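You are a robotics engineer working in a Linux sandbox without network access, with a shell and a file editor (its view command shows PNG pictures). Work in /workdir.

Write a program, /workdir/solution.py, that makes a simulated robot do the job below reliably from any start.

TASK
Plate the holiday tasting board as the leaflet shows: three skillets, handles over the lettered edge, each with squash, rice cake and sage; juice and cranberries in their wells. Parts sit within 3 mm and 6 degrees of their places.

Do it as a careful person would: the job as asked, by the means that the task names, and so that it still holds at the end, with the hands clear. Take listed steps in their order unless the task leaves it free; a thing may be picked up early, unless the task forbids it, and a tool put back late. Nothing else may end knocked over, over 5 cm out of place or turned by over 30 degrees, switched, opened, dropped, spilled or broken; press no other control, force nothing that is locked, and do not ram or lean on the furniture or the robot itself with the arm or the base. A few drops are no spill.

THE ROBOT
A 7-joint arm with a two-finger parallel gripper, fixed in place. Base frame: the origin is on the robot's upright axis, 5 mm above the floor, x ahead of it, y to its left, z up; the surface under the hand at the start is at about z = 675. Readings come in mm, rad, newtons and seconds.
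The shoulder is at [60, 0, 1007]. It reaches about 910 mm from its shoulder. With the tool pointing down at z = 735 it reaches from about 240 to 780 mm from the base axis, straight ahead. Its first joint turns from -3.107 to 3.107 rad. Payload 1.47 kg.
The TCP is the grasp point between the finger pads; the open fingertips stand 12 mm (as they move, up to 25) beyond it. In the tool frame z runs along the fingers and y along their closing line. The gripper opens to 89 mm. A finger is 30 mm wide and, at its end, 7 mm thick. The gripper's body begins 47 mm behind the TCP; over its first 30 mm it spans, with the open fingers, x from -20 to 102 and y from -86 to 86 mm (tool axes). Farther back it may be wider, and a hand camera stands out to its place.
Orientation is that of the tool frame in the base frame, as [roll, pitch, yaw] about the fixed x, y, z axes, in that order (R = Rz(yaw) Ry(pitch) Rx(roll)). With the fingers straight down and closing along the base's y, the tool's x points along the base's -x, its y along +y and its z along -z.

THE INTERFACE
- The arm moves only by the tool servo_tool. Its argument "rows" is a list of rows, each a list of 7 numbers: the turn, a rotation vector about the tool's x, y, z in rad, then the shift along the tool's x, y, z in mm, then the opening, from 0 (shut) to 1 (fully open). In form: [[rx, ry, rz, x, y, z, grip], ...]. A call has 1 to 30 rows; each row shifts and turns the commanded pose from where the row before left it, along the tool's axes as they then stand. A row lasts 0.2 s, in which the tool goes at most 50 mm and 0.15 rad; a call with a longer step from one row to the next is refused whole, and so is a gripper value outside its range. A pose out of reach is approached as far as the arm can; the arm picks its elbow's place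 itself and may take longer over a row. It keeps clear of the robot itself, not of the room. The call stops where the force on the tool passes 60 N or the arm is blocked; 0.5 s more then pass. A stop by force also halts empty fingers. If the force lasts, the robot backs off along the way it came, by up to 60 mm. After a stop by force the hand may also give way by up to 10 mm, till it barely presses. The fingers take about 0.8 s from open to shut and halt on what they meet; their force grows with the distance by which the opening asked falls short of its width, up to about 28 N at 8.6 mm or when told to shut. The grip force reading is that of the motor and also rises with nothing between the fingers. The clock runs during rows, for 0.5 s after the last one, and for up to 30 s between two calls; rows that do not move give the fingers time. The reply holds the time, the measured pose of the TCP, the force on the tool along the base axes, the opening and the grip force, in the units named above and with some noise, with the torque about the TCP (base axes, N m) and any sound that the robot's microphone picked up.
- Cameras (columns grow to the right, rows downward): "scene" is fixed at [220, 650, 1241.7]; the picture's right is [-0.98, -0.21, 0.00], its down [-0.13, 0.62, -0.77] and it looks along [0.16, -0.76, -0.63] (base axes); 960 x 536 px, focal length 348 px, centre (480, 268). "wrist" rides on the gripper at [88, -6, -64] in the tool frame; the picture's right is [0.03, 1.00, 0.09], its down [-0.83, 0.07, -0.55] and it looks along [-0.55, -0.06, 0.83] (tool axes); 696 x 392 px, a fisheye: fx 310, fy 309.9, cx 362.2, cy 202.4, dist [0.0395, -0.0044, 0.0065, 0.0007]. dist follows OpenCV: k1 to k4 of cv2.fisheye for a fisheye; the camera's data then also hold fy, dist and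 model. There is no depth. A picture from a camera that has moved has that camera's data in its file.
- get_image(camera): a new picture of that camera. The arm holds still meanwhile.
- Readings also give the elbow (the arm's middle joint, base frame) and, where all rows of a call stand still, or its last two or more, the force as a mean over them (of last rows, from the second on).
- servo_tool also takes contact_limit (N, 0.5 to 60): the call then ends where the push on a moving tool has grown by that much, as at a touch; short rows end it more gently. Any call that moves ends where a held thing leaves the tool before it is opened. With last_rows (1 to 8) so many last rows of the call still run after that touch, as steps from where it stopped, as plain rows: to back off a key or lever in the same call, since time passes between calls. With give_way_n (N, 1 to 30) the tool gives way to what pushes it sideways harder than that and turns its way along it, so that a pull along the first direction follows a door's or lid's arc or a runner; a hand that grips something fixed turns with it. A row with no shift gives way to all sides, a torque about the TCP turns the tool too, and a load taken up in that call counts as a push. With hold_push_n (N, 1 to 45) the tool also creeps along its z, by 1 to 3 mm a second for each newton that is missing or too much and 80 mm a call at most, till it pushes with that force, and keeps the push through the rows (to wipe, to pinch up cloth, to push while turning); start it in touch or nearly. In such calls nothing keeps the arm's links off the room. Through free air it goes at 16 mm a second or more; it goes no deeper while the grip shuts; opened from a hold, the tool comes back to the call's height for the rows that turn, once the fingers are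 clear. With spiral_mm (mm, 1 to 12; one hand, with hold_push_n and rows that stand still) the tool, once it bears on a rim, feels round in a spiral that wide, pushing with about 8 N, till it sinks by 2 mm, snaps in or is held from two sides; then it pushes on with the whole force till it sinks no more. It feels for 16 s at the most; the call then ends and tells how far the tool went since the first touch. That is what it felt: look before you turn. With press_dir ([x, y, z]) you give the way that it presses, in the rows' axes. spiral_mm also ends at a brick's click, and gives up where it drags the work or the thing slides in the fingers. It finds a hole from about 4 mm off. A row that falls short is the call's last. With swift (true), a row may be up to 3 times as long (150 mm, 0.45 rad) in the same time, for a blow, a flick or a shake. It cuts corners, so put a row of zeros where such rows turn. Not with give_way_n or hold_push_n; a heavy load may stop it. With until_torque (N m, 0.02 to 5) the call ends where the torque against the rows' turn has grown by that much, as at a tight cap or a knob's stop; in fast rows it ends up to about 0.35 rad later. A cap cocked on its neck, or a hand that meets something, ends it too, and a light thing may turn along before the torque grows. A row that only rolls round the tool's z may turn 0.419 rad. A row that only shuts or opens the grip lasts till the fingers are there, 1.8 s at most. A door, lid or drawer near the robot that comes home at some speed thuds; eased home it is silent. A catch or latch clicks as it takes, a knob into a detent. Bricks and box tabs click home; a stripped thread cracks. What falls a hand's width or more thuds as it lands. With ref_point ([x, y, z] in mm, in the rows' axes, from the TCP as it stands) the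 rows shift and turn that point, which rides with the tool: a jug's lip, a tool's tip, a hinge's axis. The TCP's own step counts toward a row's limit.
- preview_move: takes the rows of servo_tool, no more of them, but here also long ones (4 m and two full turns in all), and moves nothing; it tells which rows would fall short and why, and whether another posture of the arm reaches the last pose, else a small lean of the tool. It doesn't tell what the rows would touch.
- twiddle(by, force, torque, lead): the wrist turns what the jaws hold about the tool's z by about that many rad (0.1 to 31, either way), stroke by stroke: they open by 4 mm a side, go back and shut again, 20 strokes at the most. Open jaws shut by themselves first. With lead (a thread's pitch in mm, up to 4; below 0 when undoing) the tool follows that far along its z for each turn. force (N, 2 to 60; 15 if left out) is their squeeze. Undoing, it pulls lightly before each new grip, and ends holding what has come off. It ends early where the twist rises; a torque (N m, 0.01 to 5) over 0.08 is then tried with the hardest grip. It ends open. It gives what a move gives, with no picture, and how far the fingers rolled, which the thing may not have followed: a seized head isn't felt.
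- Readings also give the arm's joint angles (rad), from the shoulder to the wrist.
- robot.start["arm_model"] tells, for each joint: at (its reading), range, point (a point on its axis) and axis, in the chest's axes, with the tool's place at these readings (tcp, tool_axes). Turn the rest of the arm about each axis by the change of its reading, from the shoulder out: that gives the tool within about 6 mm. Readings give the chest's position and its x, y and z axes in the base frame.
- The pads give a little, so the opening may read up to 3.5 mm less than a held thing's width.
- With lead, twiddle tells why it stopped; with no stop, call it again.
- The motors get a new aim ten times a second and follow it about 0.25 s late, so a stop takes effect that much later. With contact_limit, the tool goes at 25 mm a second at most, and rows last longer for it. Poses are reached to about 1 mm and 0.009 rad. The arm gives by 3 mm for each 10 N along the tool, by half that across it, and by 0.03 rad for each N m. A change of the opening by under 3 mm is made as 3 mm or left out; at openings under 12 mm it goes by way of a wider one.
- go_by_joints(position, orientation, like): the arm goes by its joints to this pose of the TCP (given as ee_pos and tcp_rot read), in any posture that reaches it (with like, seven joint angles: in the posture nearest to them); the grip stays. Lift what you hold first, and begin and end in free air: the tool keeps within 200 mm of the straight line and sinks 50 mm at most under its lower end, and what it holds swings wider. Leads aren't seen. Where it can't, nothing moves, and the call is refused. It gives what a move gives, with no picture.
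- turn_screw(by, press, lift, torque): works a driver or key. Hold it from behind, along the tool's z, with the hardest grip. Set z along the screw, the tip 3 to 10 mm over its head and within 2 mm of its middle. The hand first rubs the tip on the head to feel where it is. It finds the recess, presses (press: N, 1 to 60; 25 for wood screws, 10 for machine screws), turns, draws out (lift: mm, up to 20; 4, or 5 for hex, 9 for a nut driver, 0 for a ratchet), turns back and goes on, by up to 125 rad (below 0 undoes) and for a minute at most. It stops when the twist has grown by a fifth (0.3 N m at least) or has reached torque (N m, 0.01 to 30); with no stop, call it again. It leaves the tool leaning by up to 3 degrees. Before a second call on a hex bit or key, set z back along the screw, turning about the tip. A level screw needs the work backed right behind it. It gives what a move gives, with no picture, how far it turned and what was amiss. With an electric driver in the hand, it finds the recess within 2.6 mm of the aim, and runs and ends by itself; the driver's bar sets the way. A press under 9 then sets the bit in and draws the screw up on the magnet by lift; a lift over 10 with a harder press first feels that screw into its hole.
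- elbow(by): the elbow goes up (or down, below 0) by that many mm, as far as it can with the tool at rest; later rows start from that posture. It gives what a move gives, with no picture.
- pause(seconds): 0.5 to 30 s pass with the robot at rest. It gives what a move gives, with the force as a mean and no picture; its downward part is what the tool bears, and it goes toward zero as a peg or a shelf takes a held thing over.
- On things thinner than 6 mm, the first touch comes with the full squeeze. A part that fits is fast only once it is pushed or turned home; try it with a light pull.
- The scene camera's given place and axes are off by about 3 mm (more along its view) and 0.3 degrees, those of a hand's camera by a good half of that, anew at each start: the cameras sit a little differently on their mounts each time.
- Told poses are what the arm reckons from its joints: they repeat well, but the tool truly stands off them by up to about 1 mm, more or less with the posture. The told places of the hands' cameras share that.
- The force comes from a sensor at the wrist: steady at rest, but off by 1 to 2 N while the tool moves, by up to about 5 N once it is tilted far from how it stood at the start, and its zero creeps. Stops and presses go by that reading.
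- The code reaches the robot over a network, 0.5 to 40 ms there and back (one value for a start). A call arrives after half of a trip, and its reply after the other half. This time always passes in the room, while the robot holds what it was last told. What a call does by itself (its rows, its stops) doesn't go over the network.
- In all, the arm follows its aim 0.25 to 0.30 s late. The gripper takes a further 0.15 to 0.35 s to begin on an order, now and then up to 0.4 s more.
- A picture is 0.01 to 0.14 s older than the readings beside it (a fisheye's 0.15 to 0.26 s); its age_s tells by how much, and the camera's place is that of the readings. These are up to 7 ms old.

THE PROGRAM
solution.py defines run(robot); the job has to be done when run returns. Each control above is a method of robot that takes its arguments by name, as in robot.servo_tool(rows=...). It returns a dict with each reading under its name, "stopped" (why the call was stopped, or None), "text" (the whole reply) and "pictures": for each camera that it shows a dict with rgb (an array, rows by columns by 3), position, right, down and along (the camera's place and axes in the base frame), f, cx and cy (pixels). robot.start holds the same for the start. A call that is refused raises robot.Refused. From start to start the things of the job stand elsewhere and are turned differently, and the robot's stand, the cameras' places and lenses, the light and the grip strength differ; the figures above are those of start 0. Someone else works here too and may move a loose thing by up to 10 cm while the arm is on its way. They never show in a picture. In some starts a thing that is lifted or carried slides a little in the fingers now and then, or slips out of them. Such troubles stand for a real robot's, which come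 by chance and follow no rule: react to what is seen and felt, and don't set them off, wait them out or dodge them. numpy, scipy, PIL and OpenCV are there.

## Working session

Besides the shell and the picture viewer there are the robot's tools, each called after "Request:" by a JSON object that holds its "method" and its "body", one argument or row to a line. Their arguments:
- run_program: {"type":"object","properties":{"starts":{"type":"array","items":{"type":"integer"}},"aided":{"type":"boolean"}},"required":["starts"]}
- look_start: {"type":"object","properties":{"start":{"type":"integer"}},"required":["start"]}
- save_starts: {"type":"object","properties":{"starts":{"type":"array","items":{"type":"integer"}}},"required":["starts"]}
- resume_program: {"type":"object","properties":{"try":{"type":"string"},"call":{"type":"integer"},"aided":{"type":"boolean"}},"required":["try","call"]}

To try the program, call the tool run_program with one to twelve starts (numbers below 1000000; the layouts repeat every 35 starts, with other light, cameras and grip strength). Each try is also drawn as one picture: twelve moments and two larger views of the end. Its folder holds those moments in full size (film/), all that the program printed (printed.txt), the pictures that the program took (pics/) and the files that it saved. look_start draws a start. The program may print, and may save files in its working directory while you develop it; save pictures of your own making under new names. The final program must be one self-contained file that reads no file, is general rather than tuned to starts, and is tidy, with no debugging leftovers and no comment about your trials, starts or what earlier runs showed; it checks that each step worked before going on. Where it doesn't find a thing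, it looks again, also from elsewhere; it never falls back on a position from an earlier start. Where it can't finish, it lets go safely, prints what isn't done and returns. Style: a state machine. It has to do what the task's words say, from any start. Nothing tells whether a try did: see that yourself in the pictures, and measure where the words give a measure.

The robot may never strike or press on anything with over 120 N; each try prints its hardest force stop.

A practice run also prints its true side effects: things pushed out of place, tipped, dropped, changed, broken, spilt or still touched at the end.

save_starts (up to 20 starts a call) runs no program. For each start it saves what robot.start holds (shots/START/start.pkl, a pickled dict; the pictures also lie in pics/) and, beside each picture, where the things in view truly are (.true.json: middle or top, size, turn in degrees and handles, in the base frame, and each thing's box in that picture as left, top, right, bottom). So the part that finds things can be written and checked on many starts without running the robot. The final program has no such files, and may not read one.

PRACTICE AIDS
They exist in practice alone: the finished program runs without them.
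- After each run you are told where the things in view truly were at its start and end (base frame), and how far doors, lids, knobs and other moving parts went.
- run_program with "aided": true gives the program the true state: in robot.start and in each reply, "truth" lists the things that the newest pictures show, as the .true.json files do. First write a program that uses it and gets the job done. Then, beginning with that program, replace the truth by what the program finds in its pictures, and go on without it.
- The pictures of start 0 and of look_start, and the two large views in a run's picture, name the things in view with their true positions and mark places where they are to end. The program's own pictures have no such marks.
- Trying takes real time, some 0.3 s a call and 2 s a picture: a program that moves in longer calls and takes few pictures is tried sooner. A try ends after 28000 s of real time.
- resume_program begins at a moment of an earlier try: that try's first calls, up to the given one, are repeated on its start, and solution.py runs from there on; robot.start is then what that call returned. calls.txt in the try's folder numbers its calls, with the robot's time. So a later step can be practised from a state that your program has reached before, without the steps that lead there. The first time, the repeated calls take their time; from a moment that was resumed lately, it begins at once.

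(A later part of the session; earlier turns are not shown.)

Request:
{"method": "run_program", "body": {
  "starts": [143,144,145,146,147,148,149,151,152,153]
}}

```text
start 143: the program ran to its end; ended at 752 s after 533 calls; force stops 0; side effects: none; picture: runs/046_start143/film.png
truly, at the start (base frame, mm): tasting board middle [487.0, -75.0, 676.0], turned 9.0 degrees; mini skillet middle [330.0, -379.0, 676.0], turned 29.0 degrees; small juice bottle middle [415.0, -481.0, 705.0], turned 105.0 degrees; squash slice middle [500.0, 205.0, 677.0], turned -180.0 degrees; rice cake middle [515.0, 276.0, 679.0], turned -117.0 degrees; sage tip middle [539.0, 365.0, 678.0], turned -67.0 degrees; mini skillet middle [452.0, -328.0, 676.0], turned -1.0 degrees; small juice bottle middle [727.0, -447.0, 705.0], turned -40.0 degrees; squash slice middle [574.0, 192.0, 677.0], turned 166.0 degrees; rice cake middle [598.0, 248.0, 679.0], turned -69.0 degrees; sage tip middle [612.0, 342.0, 678.0], turned -59.0 degrees; mini skillet middle [581.0, -335.0, 676.0], turned 1.0 degrees; small juice bottle middle [507.0, -420.0, 705.0], turned 5.0 degrees; squash slice middle [634.0, 180.0, 677.0], turned 141.0 degrees; rice cake middle [652.0, 255.0, 679.0], turned -74.0 degrees; sage tip middle [685.0, 320.0, 678.0], turned -51.0 degrees
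truly, at the end (base frame, mm): tasting board middle [487.0, -75.0, 676.0], turned 9.0 degrees; mini skillet middle [496.0, -127.0, 689.0], turned 10.0 degrees; small juice bottle middle [479.0, -19.0, 718.0], turned 115.0 degrees; squash slice middle [389.0, -122.0, 690.0], turned 174.0 degrees; rice cake middle [388.0, -121.0, 706.0], turned -124.0 degrees; sage tip middle [390.0, -121.0, 724.0], turned 10.0 degrees; mini skillet middle [599.0, -109.0, 689.0], turned 9.0 degrees; small juice bottle middle [353.0, -40.0, 718.0], turned -120.0 degrees; squash slice middle [596.0, -88.0, 690.0], turned 85.0 degrees; rice cake middle [493.0, -105.0, 706.0], turned -73.0 degrees; sage tip middle [492.0, -105.0, 724.0], turned 9.0 degrees; mini skillet middle [392.0, -144.0, 689.0], turned 10.0 degrees; small juice bottle middle [416.0, -28.0, 718.0], turned 15.0 degrees; squash slice middle [492.0, -105.0, 690.0], turned 175.0 degrees; rice cake middle [596.0, -87.0, 706.0], turned -79.0 degrees; sage tip middle [595.0, -87.0, 724.0], turned 9.0 degrees
GRASP: the skillet does not stay level when held by its handle
GRASP: the rice cake did not get there: stopped in row 1: the held thing left the tool; the commanded pose is now the measured one
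The board is plated.

start 144: the program ran to its end; ended at 856 s after 626 calls; force stops 0; side effects: none; picture: runs/046_start144/film.png
truly, at the start (base frame, mm): tasting board middle [514.0, 73.0, 744.0], turned -81.0 degrees; mini skillet middle [403.0, -259.0, 744.0], turned -140.0 degrees; small juice bottle middle [549.0, -331.0, 775.0], turned 49.0 degrees; squash slice middle [384.0, 339.0, 745.0], turned 152.0 degrees; rice cake middle [378.0, 419.0, 747.0], turned 11.0 degrees; sage tip middle [371.0, 482.0, 746.0], turned -53.0 degrees; mini skillet middle [542.0, -165.0, 744.0], turned -2.0 degrees; small juice bottle middle [506.0, -411.0, 775.0], turned -86.0 degrees; squash slice middle [457.0, 346.0, 745.0], turned 75.0 degrees; rice cake middle [456.0, 423.0, 747.0], turned -6.0 degrees; sage tip middle [455.0, 477.0, 746.0], turned -45.0 degrees; mini skillet middle [665.0, -195.0, 744.0], turned 152.0 degrees; small juice bottle middle [827.0, -190.0, 775.0], turned -93.0 degrees; squash slice middle [537.0, 321.0, 745.0], turned 119.0 degrees; rice cake middle [527.0, 408.0, 747.0], turned 177.0 degrees; sage tip middle [540.0, 472.0, 746.0], turned -37.0 degrees
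truly, at the end (base frame, mm): tasting board middle [423.0, 73.0, 744.0], turned -84.0 degrees; mini skillet middle [364.0, 167.0, 757.0], turned -84.0 degrees; small juice bottle middle [479.0, 79.0, 788.0], turned 55.0 degrees; squash slice middle [408.0, -30.0, 758.0], turned 158.0 degrees; rice cake middle [386.0, 169.0, 775.0], turned 2.0 degrees; sage tip middle [387.0, 168.0, 794.0], turned -84.0 degrees; mini skillet middle [375.0, 67.0, 757.0], turned -84.0 degrees; small juice bottle middle [472.0, 139.0, 788.0], turned -80.0 degrees; squash slice middle [387.0, 169.0, 758.0], turned 66.0 degrees; rice cake middle [397.0, 69.0, 775.0], turned -31.0 degrees; sage tip middle [397.0, 69.0, 794.0], turned -84.0 degrees; mini skillet middle [386.0, -32.0, 757.0], turned -84.0 degrees; small juice bottle middle [465.0, 199.0, 788.0], turned -87.0 degrees; squash slice middle [397.0, 68.0, 758.0], turned 125.0 degrees; rice cake middle [408.0, -31.0, 775.0], turned 169.0 degrees; sage tip middle [408.0, -32.0, 794.0], turned -84.0 degrees
CALIBRATE: the board is not felt where it was seen
GRASP: the squash has slipped out of the fingers
SEARCH: looking for the squash
The board is plated.

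start 145: the program ran to its end; ended at 959 s after 707 calls; force stops 0; side effects: none; picture: runs/046_start145/film.png
truly, at the start (base frame, mm): tasting board middle [531.0, -6.0, 811.0], turned 84.0 degrees; mini skillet middle [279.0, -263.0, 811.0], turned -6.0 degrees; small juice bottle middle [309.0, -60.0, 846.0], turned -72.0 degrees; squash slice middle [465.0, 341.0, 811.0], turned -42.0 degrees; rice cake middle [485.0, 415.0, 813.0], turned -124.0 degrees; sage tip middle [537.0, 495.0, 813.0], turned -72.0 degrees; mini skillet middle [390.0, -297.0, 811.0], turned -23.0 degrees; small juice bottle middle [427.0, -427.0, 846.0], turned -27.0 degrees; squash slice middle [546.0, 305.0, 811.0], turned 43.0 degrees; rice cake middle [566.0, 389.0, 813.0], turned -144.0 degrees; sage tip middle [618.0, 463.0, 813.0], turned -64.0 degrees; mini skillet middle [519.0, -307.0, 811.0], turned -10.0 degrees; small juice bottle middle [394.0, -536.0, 846.0], turned 167.0 degrees; squash slice middle [621.0, 257.0, 811.0], turned 68.0 degrees; rice cake middle [660.0, 330.0, 813.0], turned -57.0 degrees; sage tip middle [700.0, 431.0, 813.0], turned -56.0 degrees
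truly, at the end (base frame, mm): tasting board middle [531.0, -6.0, 811.0], turned 84.0 degrees; mini skillet middle [576.0, -128.0, 826.0], turned 84.0 degrees; small juice bottle middle [453.0, -137.0, 861.0], turned -79.0 degrees; squash slice middle [551.0, -124.0, 827.0], turned -69.0 degrees; rice cake middle [550.0, -125.0, 847.0], turned -137.0 degrees; sage tip middle [551.0, -125.0, 868.0], turned -96.0 degrees; mini skillet middle [587.0, -13.0, 826.0], turned 84.0 degrees; small juice bottle middle [469.0, 1.0, 861.0], turned -19.0 degrees; squash slice middle [564.0, -10.0, 827.0], turned 36.0 degrees; rice cake middle [575.0, 105.0, 847.0], turned -148.0 degrees; sage tip middle [563.0, -10.0, 868.0], turned -96.0 degrees; mini skillet middle [600.0, 102.0, 826.0], turned 84.0 degrees; small juice bottle middle [461.0, -69.0, 861.0], turned 176.0 degrees; squash slice middle [576.0, 105.0, 827.0], turned 61.0 degrees; rice cake middle [564.0, -10.0, 847.0], turned -69.0 degrees; sage tip middle [576.0, 104.0, 868.0], turned -96.0 degrees
GRASP: the rice cake did not get there: stopped in row 1: the held thing left the tool; the commanded pose is now the measured one
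GRASP: the rice cake is not under the fingers
GRASP: the rice cake did not get there: stopped in row 1: the held thing left the tool; the commanded pose is now the measured one
The board is plated.

start 146: the program ran to its end; ended at 714 s after 500 calls; force stops 0; side effects: none; picture: runs/046_start146/film.png
truly, at the start (base frame, mm): tasting board middle [253.0, 389.0, 844.0], turned 33.0 degrees; mini skillet middle [490.0, 41.0, 844.0], turned 149.0 degrees; small juice bottle middle [541.0, -107.0, 876.0], turned -85.0 degrees; squash slice middle [68.0, 484.0, 845.0], turned -110.0 degrees; rice cake middle [11.0, 554.0, 847.0], turned 57.0 degrees; sage tip middle [-29.0, 617.0, 846.0], turned -10.0 degrees; mini skillet middle [412.0, 164.0, 844.0], turned 131.0 degrees; small juice bottle middle [293.0, 140.0, 876.0], turned -62.0 degrees; squash slice middle [129.0, 571.0, 845.0], turned 174.0 degrees; rice cake middle [68.0, 605.0, 847.0], turned 40.0 degrees; sage tip middle [36.0, 672.0, 846.0], turned -2.0 degrees; mini skillet middle [665.0, 325.0, 844.0], turned -129.0 degrees; small juice bottle middle [690.0, 170.0, 876.0], turned -27.0 degrees; squash slice middle [210.0, 620.0, 845.0], turned -32.0 degrees; rice cake middle [137.0, 662.0, 847.0], turned 143.0 degrees; sage tip middle [102.0, 727.0, 846.0], turned 6.0 degrees
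truly, at the end (base frame, mm): tasting board middle [253.0, 389.0, 844.0], turned 33.0 degrees; mini skillet middle [188.0, 277.0, 858.0], turned 34.0 degrees; small juice bottle middle [159.0, 404.0, 891.0], turned -81.0 degrees; squash slice middle [173.0, 298.0, 859.0], turned -106.0 degrees; rice cake middle [174.0, 298.0, 877.0], turned 46.0 degrees; sage tip middle [173.0, 299.0, 897.0], turned 34.0 degrees; mini skillet middle [284.0, 341.0, 858.0], turned 35.0 degrees; small juice bottle middle [219.0, 443.0, 891.0], turned -58.0 degrees; squash slice middle [270.0, 362.0, 859.0], turned 163.0 degrees; rice cake middle [270.0, 362.0, 877.0], turned 28.0 degrees; sage tip middle [271.0, 363.0, 897.0], turned 33.0 degrees; mini skillet middle [381.0, 406.0, 858.0], turned 34.0 degrees; small juice bottle middle [101.0, 365.0, 891.0], turned -23.0 degrees; squash slice middle [366.0, 428.0, 859.0], turned -28.0 degrees; rice cake middle [367.0, 427.0, 877.0], turned 132.0 degrees; sage tip middle [368.0, 427.0, 897.0], turned 33.0 degrees
GRASP: the skillet does not stay level when held by its handle
The board is plated.

start 147: the program ran to its end; ended at 764 s after 547 calls; force stops 0; side effects: none; picture: runs/046_start147/film.png
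truly, at the start (base frame, mm): tasting board middle [580.0, -120.0, 761.0], turned -88.0 degrees; mini skillet middle [513.0, -589.0, 761.0], turned -2.0 degrees; small juice bottle middle [517.0, -470.0, 790.0], turned 74.0 degrees; squash slice middle [523.0, 141.0, 762.0], turned -77.0 degrees; rice cake middle [516.0, 225.0, 764.0], turned 47.0 degrees; sage tip middle [536.0, 298.0, 764.0], turned -49.0 degrees; mini skillet middle [382.0, -227.0, 761.0], turned -15.0 degrees; small juice bottle middle [700.0, -443.0, 790.0], turned -38.0 degrees; squash slice middle [605.0, 160.0, 762.0], turned 173.0 degrees; rice cake middle [598.0, 240.0, 764.0], turned 118.0 degrees; sage tip middle [613.0, 300.0, 764.0], turned -41.0 degrees; mini skillet middle [535.0, -377.0, 761.0], turned -109.0 degrees; small juice bottle middle [406.0, -504.0, 790.0], turned 180.0 degrees; squash slice middle [707.0, 150.0, 762.0], turned 133.0 degrees; rice cake middle [662.0, 224.0, 764.0], turned 102.0 degrees; sage tip middle [690.0, 302.0, 764.0], turned -33.0 degrees
truly, at the end (base frame, mm): tasting board middle [580.0, -120.0, 761.0], turned -88.0 degrees; mini skillet middle [528.0, -234.0, 774.0], turned -88.0 degrees; small juice bottle middle [638.0, -51.0, 802.0], turned 75.0 degrees; squash slice middle [545.0, -8.0, 775.0], turned -76.0 degrees; rice cake middle [546.0, -9.0, 791.0], turned 48.0 degrees; sage tip middle [546.0, -9.0, 808.0], turned -88.0 degrees; mini skillet middle [521.0, -10.0, 774.0], turned -88.0 degrees; small juice bottle middle [637.0, 17.0, 802.0], turned -36.0 degrees; squash slice middle [550.0, -121.0, 775.0], turned 176.0 degrees; rice cake middle [550.0, -121.0, 791.0], turned 119.0 degrees; sage tip middle [549.0, -121.0, 808.0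], turned -88.0 degrees; mini skillet middle [525.0, -121.0, 774.0], turned -89.0 degrees; small juice bottle middle [641.0, -118.0, 802.0], turned -179.0 degrees; squash slice middle [552.0, -233.0, 775.0], turned 120.0 degrees; rice cake middle [553.0, -233.0, 791.0], turned 103.0 degrees; sage tip middle [552.0, -233.0, 808.0], turned -88.0 degrees
The board is plated.

start 148: the program ran to its end; ended at 709 s after 519 calls; force stops 0; side effects: none; picture: runs/046_start148/film.png
truly, at the start (base frame, mm): tasting board middle [567.0, 163.0, 823.0], turned -84.0 degrees; mini skillet middle [361.0, -11.0, 823.0], turned -141.0 degrees; small juice bottle middle [441.0, -176.0, 855.0], turned 149.0 degrees; squash slice middle [296.0, 450.0, 824.0], turned -25.0 degrees; rice cake middle [337.0, 505.0, 826.0], turned -154.0 degrees; sage tip middle [337.0, 613.0, 826.0], turned -55.0 degrees; mini skillet middle [542.0, -124.0, 823.0], turned 28.0 degrees; small juice bottle middle [614.0, -331.0, 855.0], turned -25.0 degrees; squash slice middle [403.0, 433.0, 824.0], turned -154.0 degrees; rice cake middle [427.0, 497.0, 826.0], turned 167.0 degrees; sage tip middle [430.0, 605.0, 826.0], turned -47.0 degrees; mini skillet middle [676.0, -103.0, 823.0], turned -9.0 degrees; small juice bottle middle [625.0, -221.0, 855.0], turned -51.0 degrees; squash slice middle [497.0, 424.0, 824.0], turned 42.0 degrees; rice cake middle [523.0, 490.0, 826.0], turned 112.0 degrees; sage tip middle [523.0, 596.0, 826.0], turned -39.0 degrees
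truly, at the end (base frame, mm): tasting board middle [567.0, 163.0, 823.0], turned -84.0 degrees; mini skillet middle [523.0, 43.0, 837.0], turned -84.0 degrees; small juice bottle middle [629.0, 170.0, 869.0], turned 155.0 degrees; squash slice middle [523.0, 274.0, 838.0], turned -34.0 degrees; rice cake middle [524.0, 273.0, 856.0], turned -169.0 degrees; sage tip middle [524.0, 273.0, 876.0], turned -84.0 degrees; mini skillet middle [499.0, 271.0, 837.0], turned -84.0 degrees; small juice bottle middle [614.0, 307.0, 869.0], turned -18.0 degrees; squash slice middle [536.0, 160.0, 838.0], turned -163.0 degrees; rice cake middle [537.0, 159.0, 856.0], turned 157.0 degrees; sage tip middle [536.0, 158.0, 876.0], turned -84.0 degrees; mini skillet middle [511.0, 157.0, 837.0], turned -84.0 degrees; small juice bottle middle [623.0, 239.0, 869.0], turned -45.0 degrees; squash slice middle [549.0, 45.0, 838.0], turned 18.0 degrees; rice cake middle [548.0, 45.0, 856.0], turned 104.0 degrees; sage tip middle [548.0, 45.0, 876.0], turned -84.0 degrees
The board is plated.

start 149: the program ran to its end; ended at 727 s after 527 calls; force stops 0; side effects: none; picture: runs/046_start149/film.png
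truly, at the start (base frame, mm): tasting board middle [528.0, 102.0, 741.0], turned -78.0 degrees; mini skillet middle [361.0, 72.0, 741.0], turned -8.0 degrees; small juice bottle middle [380.0, -222.0, 770.0], turned -108.0 degrees; squash slice middle [464.0, 348.0, 742.0], turned -45.0 degrees; rice cake middle [416.0, 427.0, 744.0], turned 131.0 degrees; sage tip middle [433.0, 501.0, 744.0], turned -44.0 degrees; mini skillet middle [475.0, -151.0, 741.0], turned -17.0 degrees; small juice bottle middle [683.0, -282.0, 770.0], turned 20.0 degrees; squash slice middle [535.0, 339.0, 742.0], turned -159.0 degrees; rice cake middle [544.0, 436.0, 744.0], turned -135.0 degrees; sage tip middle [519.0, 509.0, 744.0], turned -36.0 degrees; mini skillet middle [573.0, -193.0, 741.0], turned -12.0 degrees; small juice bottle middle [356.0, -124.0, 770.0], turned -120.0 degrees; squash slice middle [610.0, 387.0, 742.0], turned -29.0 degrees; rice cake middle [602.0, 468.0, 744.0], turned 106.0 degrees; sage tip middle [604.0, 518.0, 744.0], turned -28.0 degrees
truly, at the end (base frame, mm): tasting board middle [528.0, 102.0, 741.0], turned -78.0 degrees; mini skillet middle [501.0, -5.0, 754.0], turned -78.0 degrees; small juice bottle middle [582.0, 113.0, 783.0], turned -97.0 degrees; squash slice middle [482.0, 195.0, 755.0], turned -49.0 degrees; rice cake middle [482.0, 194.0, 771.0], turned 128.0 degrees; sage tip middle [482.0, 194.0, 789.0], turned -79.0 degrees; mini skillet middle [460.0, 190.0, 754.0], turned -79.0 degrees; small juice bottle middle [558.0, 231.0, 783.0], turned 31.0 degrees; squash slice middle [502.0, 97.0, 755.0], turned -162.0 degrees; rice cake middle [502.0, 96.0, 771.0], turned -139.0 degrees; sage tip middle [502.0, 96.0, 789.0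], turned -78.0 degrees; mini skillet middle [480.0, 92.0, 754.0], turned -78.0 degrees; small juice bottle middle [569.0, 172.0, 783.0], turned -108.0 degrees; squash slice middle [522.0, -1.0, 755.0], turned -31.0 degrees; rice cake middle [521.0, -1.0, 771.0], turned 102.0 degrees; sage tip middle [522.0, -1.0, 789.0], turned -78.0 degrees
The board is plated.

start 151: the program ran to its end; ended at 787 s after 579 calls; force stops 0; side effects: none; picture: runs/046_start151/film.png
truly, at the start (base frame, mm): tasting board middle [515.0, -75.0, 671.0], turned -92.0 degrees; mini skillet middle [333.0, -276.0, 671.0], turned -7.0 degrees; small juice bottle middle [636.0, -483.0, 702.0], turned -61.0 degrees; squash slice middle [430.0, 197.0, 671.0], turned 119.0 degrees; rice cake middle [442.0, 262.0, 673.0], turned 78.0 degrees; sage tip middle [468.0, 323.0, 673.0], turned -61.0 degrees; mini skillet middle [440.0, -305.0, 671.0], turned -28.0 degrees; small juice bottle middle [346.0, -385.0, 702.0], turned -24.0 degrees; squash slice middle [535.0, 172.0, 671.0], turned 93.0 degrees; rice cake middle [526.0, 229.0, 673.0], turned 141.0 degrees; sage tip middle [547.0, 307.0, 673.0], turned -53.0 degrees; mini skillet middle [647.0, -364.0, 671.0], turned 55.0 degrees; small juice bottle middle [552.0, -313.0, 702.0], turned -106.0 degrees; squash slice middle [619.0, 141.0, 671.0], turned 38.0 degrees; rice cake middle [595.0, 241.0, 673.0], turned 65.0 degrees; sage tip middle [627.0, 292.0, 673.0], turned -45.0 degrees
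truly, at the end (base frame, mm): tasting board middle [515.0, -75.0, 671.0], turned -92.0 degrees; mini skillet middle [466.0, -74.0, 684.0], turned -92.0 degrees; small juice bottle middle [574.0, 44.0, 715.0], turned -61.0 degrees; squash slice middle [491.0, 26.0, 685.0], turned 102.0 degrees; rice cake middle [490.0, 26.0, 703.0], turned 75.0 degrees; sage tip middle [491.0, 28.0, 722.0], turned -91.0 degrees; mini skillet middle [469.0, 27.0, 684.0], turned -92.0 degrees; small juice bottle middle [570.0, -78.0, 715.0], turned -25.0 degrees; squash slice middle [489.0, -74.0, 685.0], turned 120.0 degrees; rice cake middle [488.0, -74.0, 703.0], turned 140.0 degrees; sage tip middle [489.0, -75.0, 722.0], turned -92.0 degrees; mini skillet middle [462.0, -174.0, 684.0], turned -92.0 degrees; small juice bottle middle [572.0, -16.0, 715.0], turned -108.0 degrees; squash slice middle [485.0, -175.0, 685.0], turned 37.0 degrees; rice cake middle [485.0, -174.0, 703.0], turned 63.0 degrees; sage tip middle [484.0, -175.0, 722.0], turned -92.0 degrees
CARRY: the juice bottle has slipped out of the fingers
SEARCH: looking for the juice bottle
The board is plated.

start 152: the program ran to its end; ended at 702 s after 507 calls; force stops 0; side effects: none; picture: runs/046_start152/film.png
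truly, at the start (base frame, mm): tasting board middle [436.0, 128.0, 674.0], turned -15.0 degrees; mini skillet middle [440.0, -159.0, 674.0], turned -14.0 degrees; small juice bottle middle [459.0, -39.0, 706.0], turned 113.0 degrees; squash slice middle [341.0, 331.0, 674.0], turned -73.0 degrees; rice cake middle [323.0, 427.0, 676.0], turned 7.0 degrees; sage tip middle [313.0, 485.0, 676.0], turned -34.0 degrees; mini skillet middle [380.0, -348.0, 674.0], turned -83.0 degrees; small juice bottle middle [567.0, -264.0, 706.0], turned -94.0 degrees; squash slice middle [412.0, 384.0, 674.0], turned -109.0 degrees; rice cake middle [396.0, 443.0, 676.0], turned -168.0 degrees; sage tip middle [393.0, 507.0, 676.0], turned -26.0 degrees; mini skillet middle [691.0, -218.0, 674.0], turned 156.0 degrees; small juice bottle middle [611.0, -295.0, 706.0], turned -109.0 degrees; squash slice middle [496.0, 374.0, 674.0], turned 9.0 degrees; rice cake middle [487.0, 454.0, 676.0], turned -41.0 degrees; sage tip middle [473.0, 529.0, 676.0], turned -18.0 degrees
truly, at the end (base frame, mm): tasting board middle [436.0, 128.0, 674.0], turned -15.0 degrees; mini skillet middle [315.0, 106.0, 688.0], turned -15.0 degrees; small juice bottle middle [452.0, 188.0, 719.0], turned 112.0 degrees; squash slice middle [322.0, 129.0, 689.0], turned -74.0 degrees; rice cake middle [322.0, 128.0, 706.0], turned 6.0 degrees; sage tip middle [322.0, 129.0, 726.0], turned -16.0 degrees; mini skillet middle [421.0, 77.0, 688.0], turned -15.0 degrees; small juice bottle middle [389.0, 204.0, 719.0], turned -94.0 degrees; squash slice middle [534.0, 70.0, 689.0], turned -139.0 degrees; rice cake middle [428.0, 99.0, 706.0], turned -169.0 degrees; sage tip middle [429.0, 99.0, 726.0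], turned -15.0 degrees; mini skillet middle [527.0, 46.0, 688.0], turned -15.0 degrees; small juice bottle middle [325.0, 221.0, 719.0], turned -110.0 degrees; squash slice middle [428.0, 100.0, 689.0], turned 9.0 degrees; rice cake middle [534.0, 70.0, 706.0], turned -41.0 degrees; sage tip middle [535.0, 70.0, 726.0], turned -15.0 degrees
The board is plated.

start 153: the program ran to its end; ended at 695 s after 507 calls; force stops 0; side effects: none; picture: runs/046_start153/film.png
truly, at the start (base frame, mm): tasting board middle [439.0, -169.0, 765.0], turned -113.0 degrees; mini skillet middle [282.0, -407.0, 765.0], turned 110.0 degrees; small juice bottle middle [371.0, -728.0, 802.0], turned -15.0 degrees; squash slice middle [509.0, 150.0, 766.0], turned -175.0 degrees; rice cake middle [508.0, 249.0, 769.0], turned 0.0 degrees; sage tip middle [527.0, 313.0, 768.0], turned -62.0 degrees; mini skillet middle [405.0, -449.0, 765.0], turned -12.0 degrees; small juice bottle middle [298.0, -589.0, 802.0], turned 37.0 degrees; squash slice middle [588.0, 144.0, 766.0], turned 147.0 degrees; rice cake middle [581.0, 205.0, 769.0], turned 147.0 degrees; sage tip middle [622.0, 293.0, 768.0], turned -54.0 degrees; mini skillet middle [564.0, -462.0, 765.0], turned -23.0 degrees; small juice bottle middle [502.0, -578.0, 802.0], turned 79.0 degrees; squash slice middle [653.0, 117.0, 766.0], turned 26.0 degrees; rice cake middle [674.0, 187.0, 769.0], turned -48.0 degrees; sage tip middle [717.0, 272.0, 768.0], turned -46.0 degrees
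truly, at the end (base frame, mm): tasting board middle [439.0, -169.0, 765.0], turned -113.0 degrees; mini skillet middle [432.0, -39.0, 781.0], turned -112.0 degrees; small juice bottle middle [552.0, -65.0, 817.0], turned -7.0 degrees; squash slice middle [456.0, -49.0, 782.0], turned 178.0 degrees; rice cake middle [455.0, -49.0, 803.0], turned -7.0 degrees; sage tip middle [455.0, -50.0, 825.0], turned -113.0 degrees; mini skillet middle [387.0, -147.0, 781.0], turned -112.0 degrees; small juice bottle middle [499.0, -193.0, 817.0], turned 45.0 degrees; squash slice middle [366.0, -263.0, 782.0], turned 154.0 degrees; rice cake middle [411.0, -156.0, 803.0], turned 139.0 degrees; sage tip middle [410.0, -157.0, 825.0], turned -112.0 degrees; mini skillet middle [343.0, -253.0, 781.0], turned -113.0 degrees; small juice bottle middle [526.0, -129.0, 817.0], turned 86.0 degrees; squash slice middle [411.0, -156.0, 782.0], turned 19.0 degrees; rice cake middle [365.0, -263.0, 803.0], turned -55.0 degrees; sage tip middle [366.0, -264.0, 825.0], turned -113.0 degrees
CARRY: the rice cake did not get there: stopped in row 28: the held thing left the tool; the commanded pose is now the measured one
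The board is plated.
```

```bash
cd /workdir; ls runs/046_start144 runs/046_start144/film; grep -rl "truly" runs/046_start144 | head; cat runs/046_start144/printed.txt
```

```text
runs/046_start144:
calls.txt
film
film.png
pics
printed.txt
solution.py

runs/046_start144/film:
00_0s.png
01_30s.png
02_75s.png
03_102s.png
04_152s.png
05_195s.png
06_275s.png
07_343s.png
08_476s.png
09_593s.png
10_772s.png
11_856s.png
CALIBRATE: the board is not felt where it was seen
GRASP: the squash has slipped out of the fingers
SEARCH: looking for the squash
The board is plated.
```

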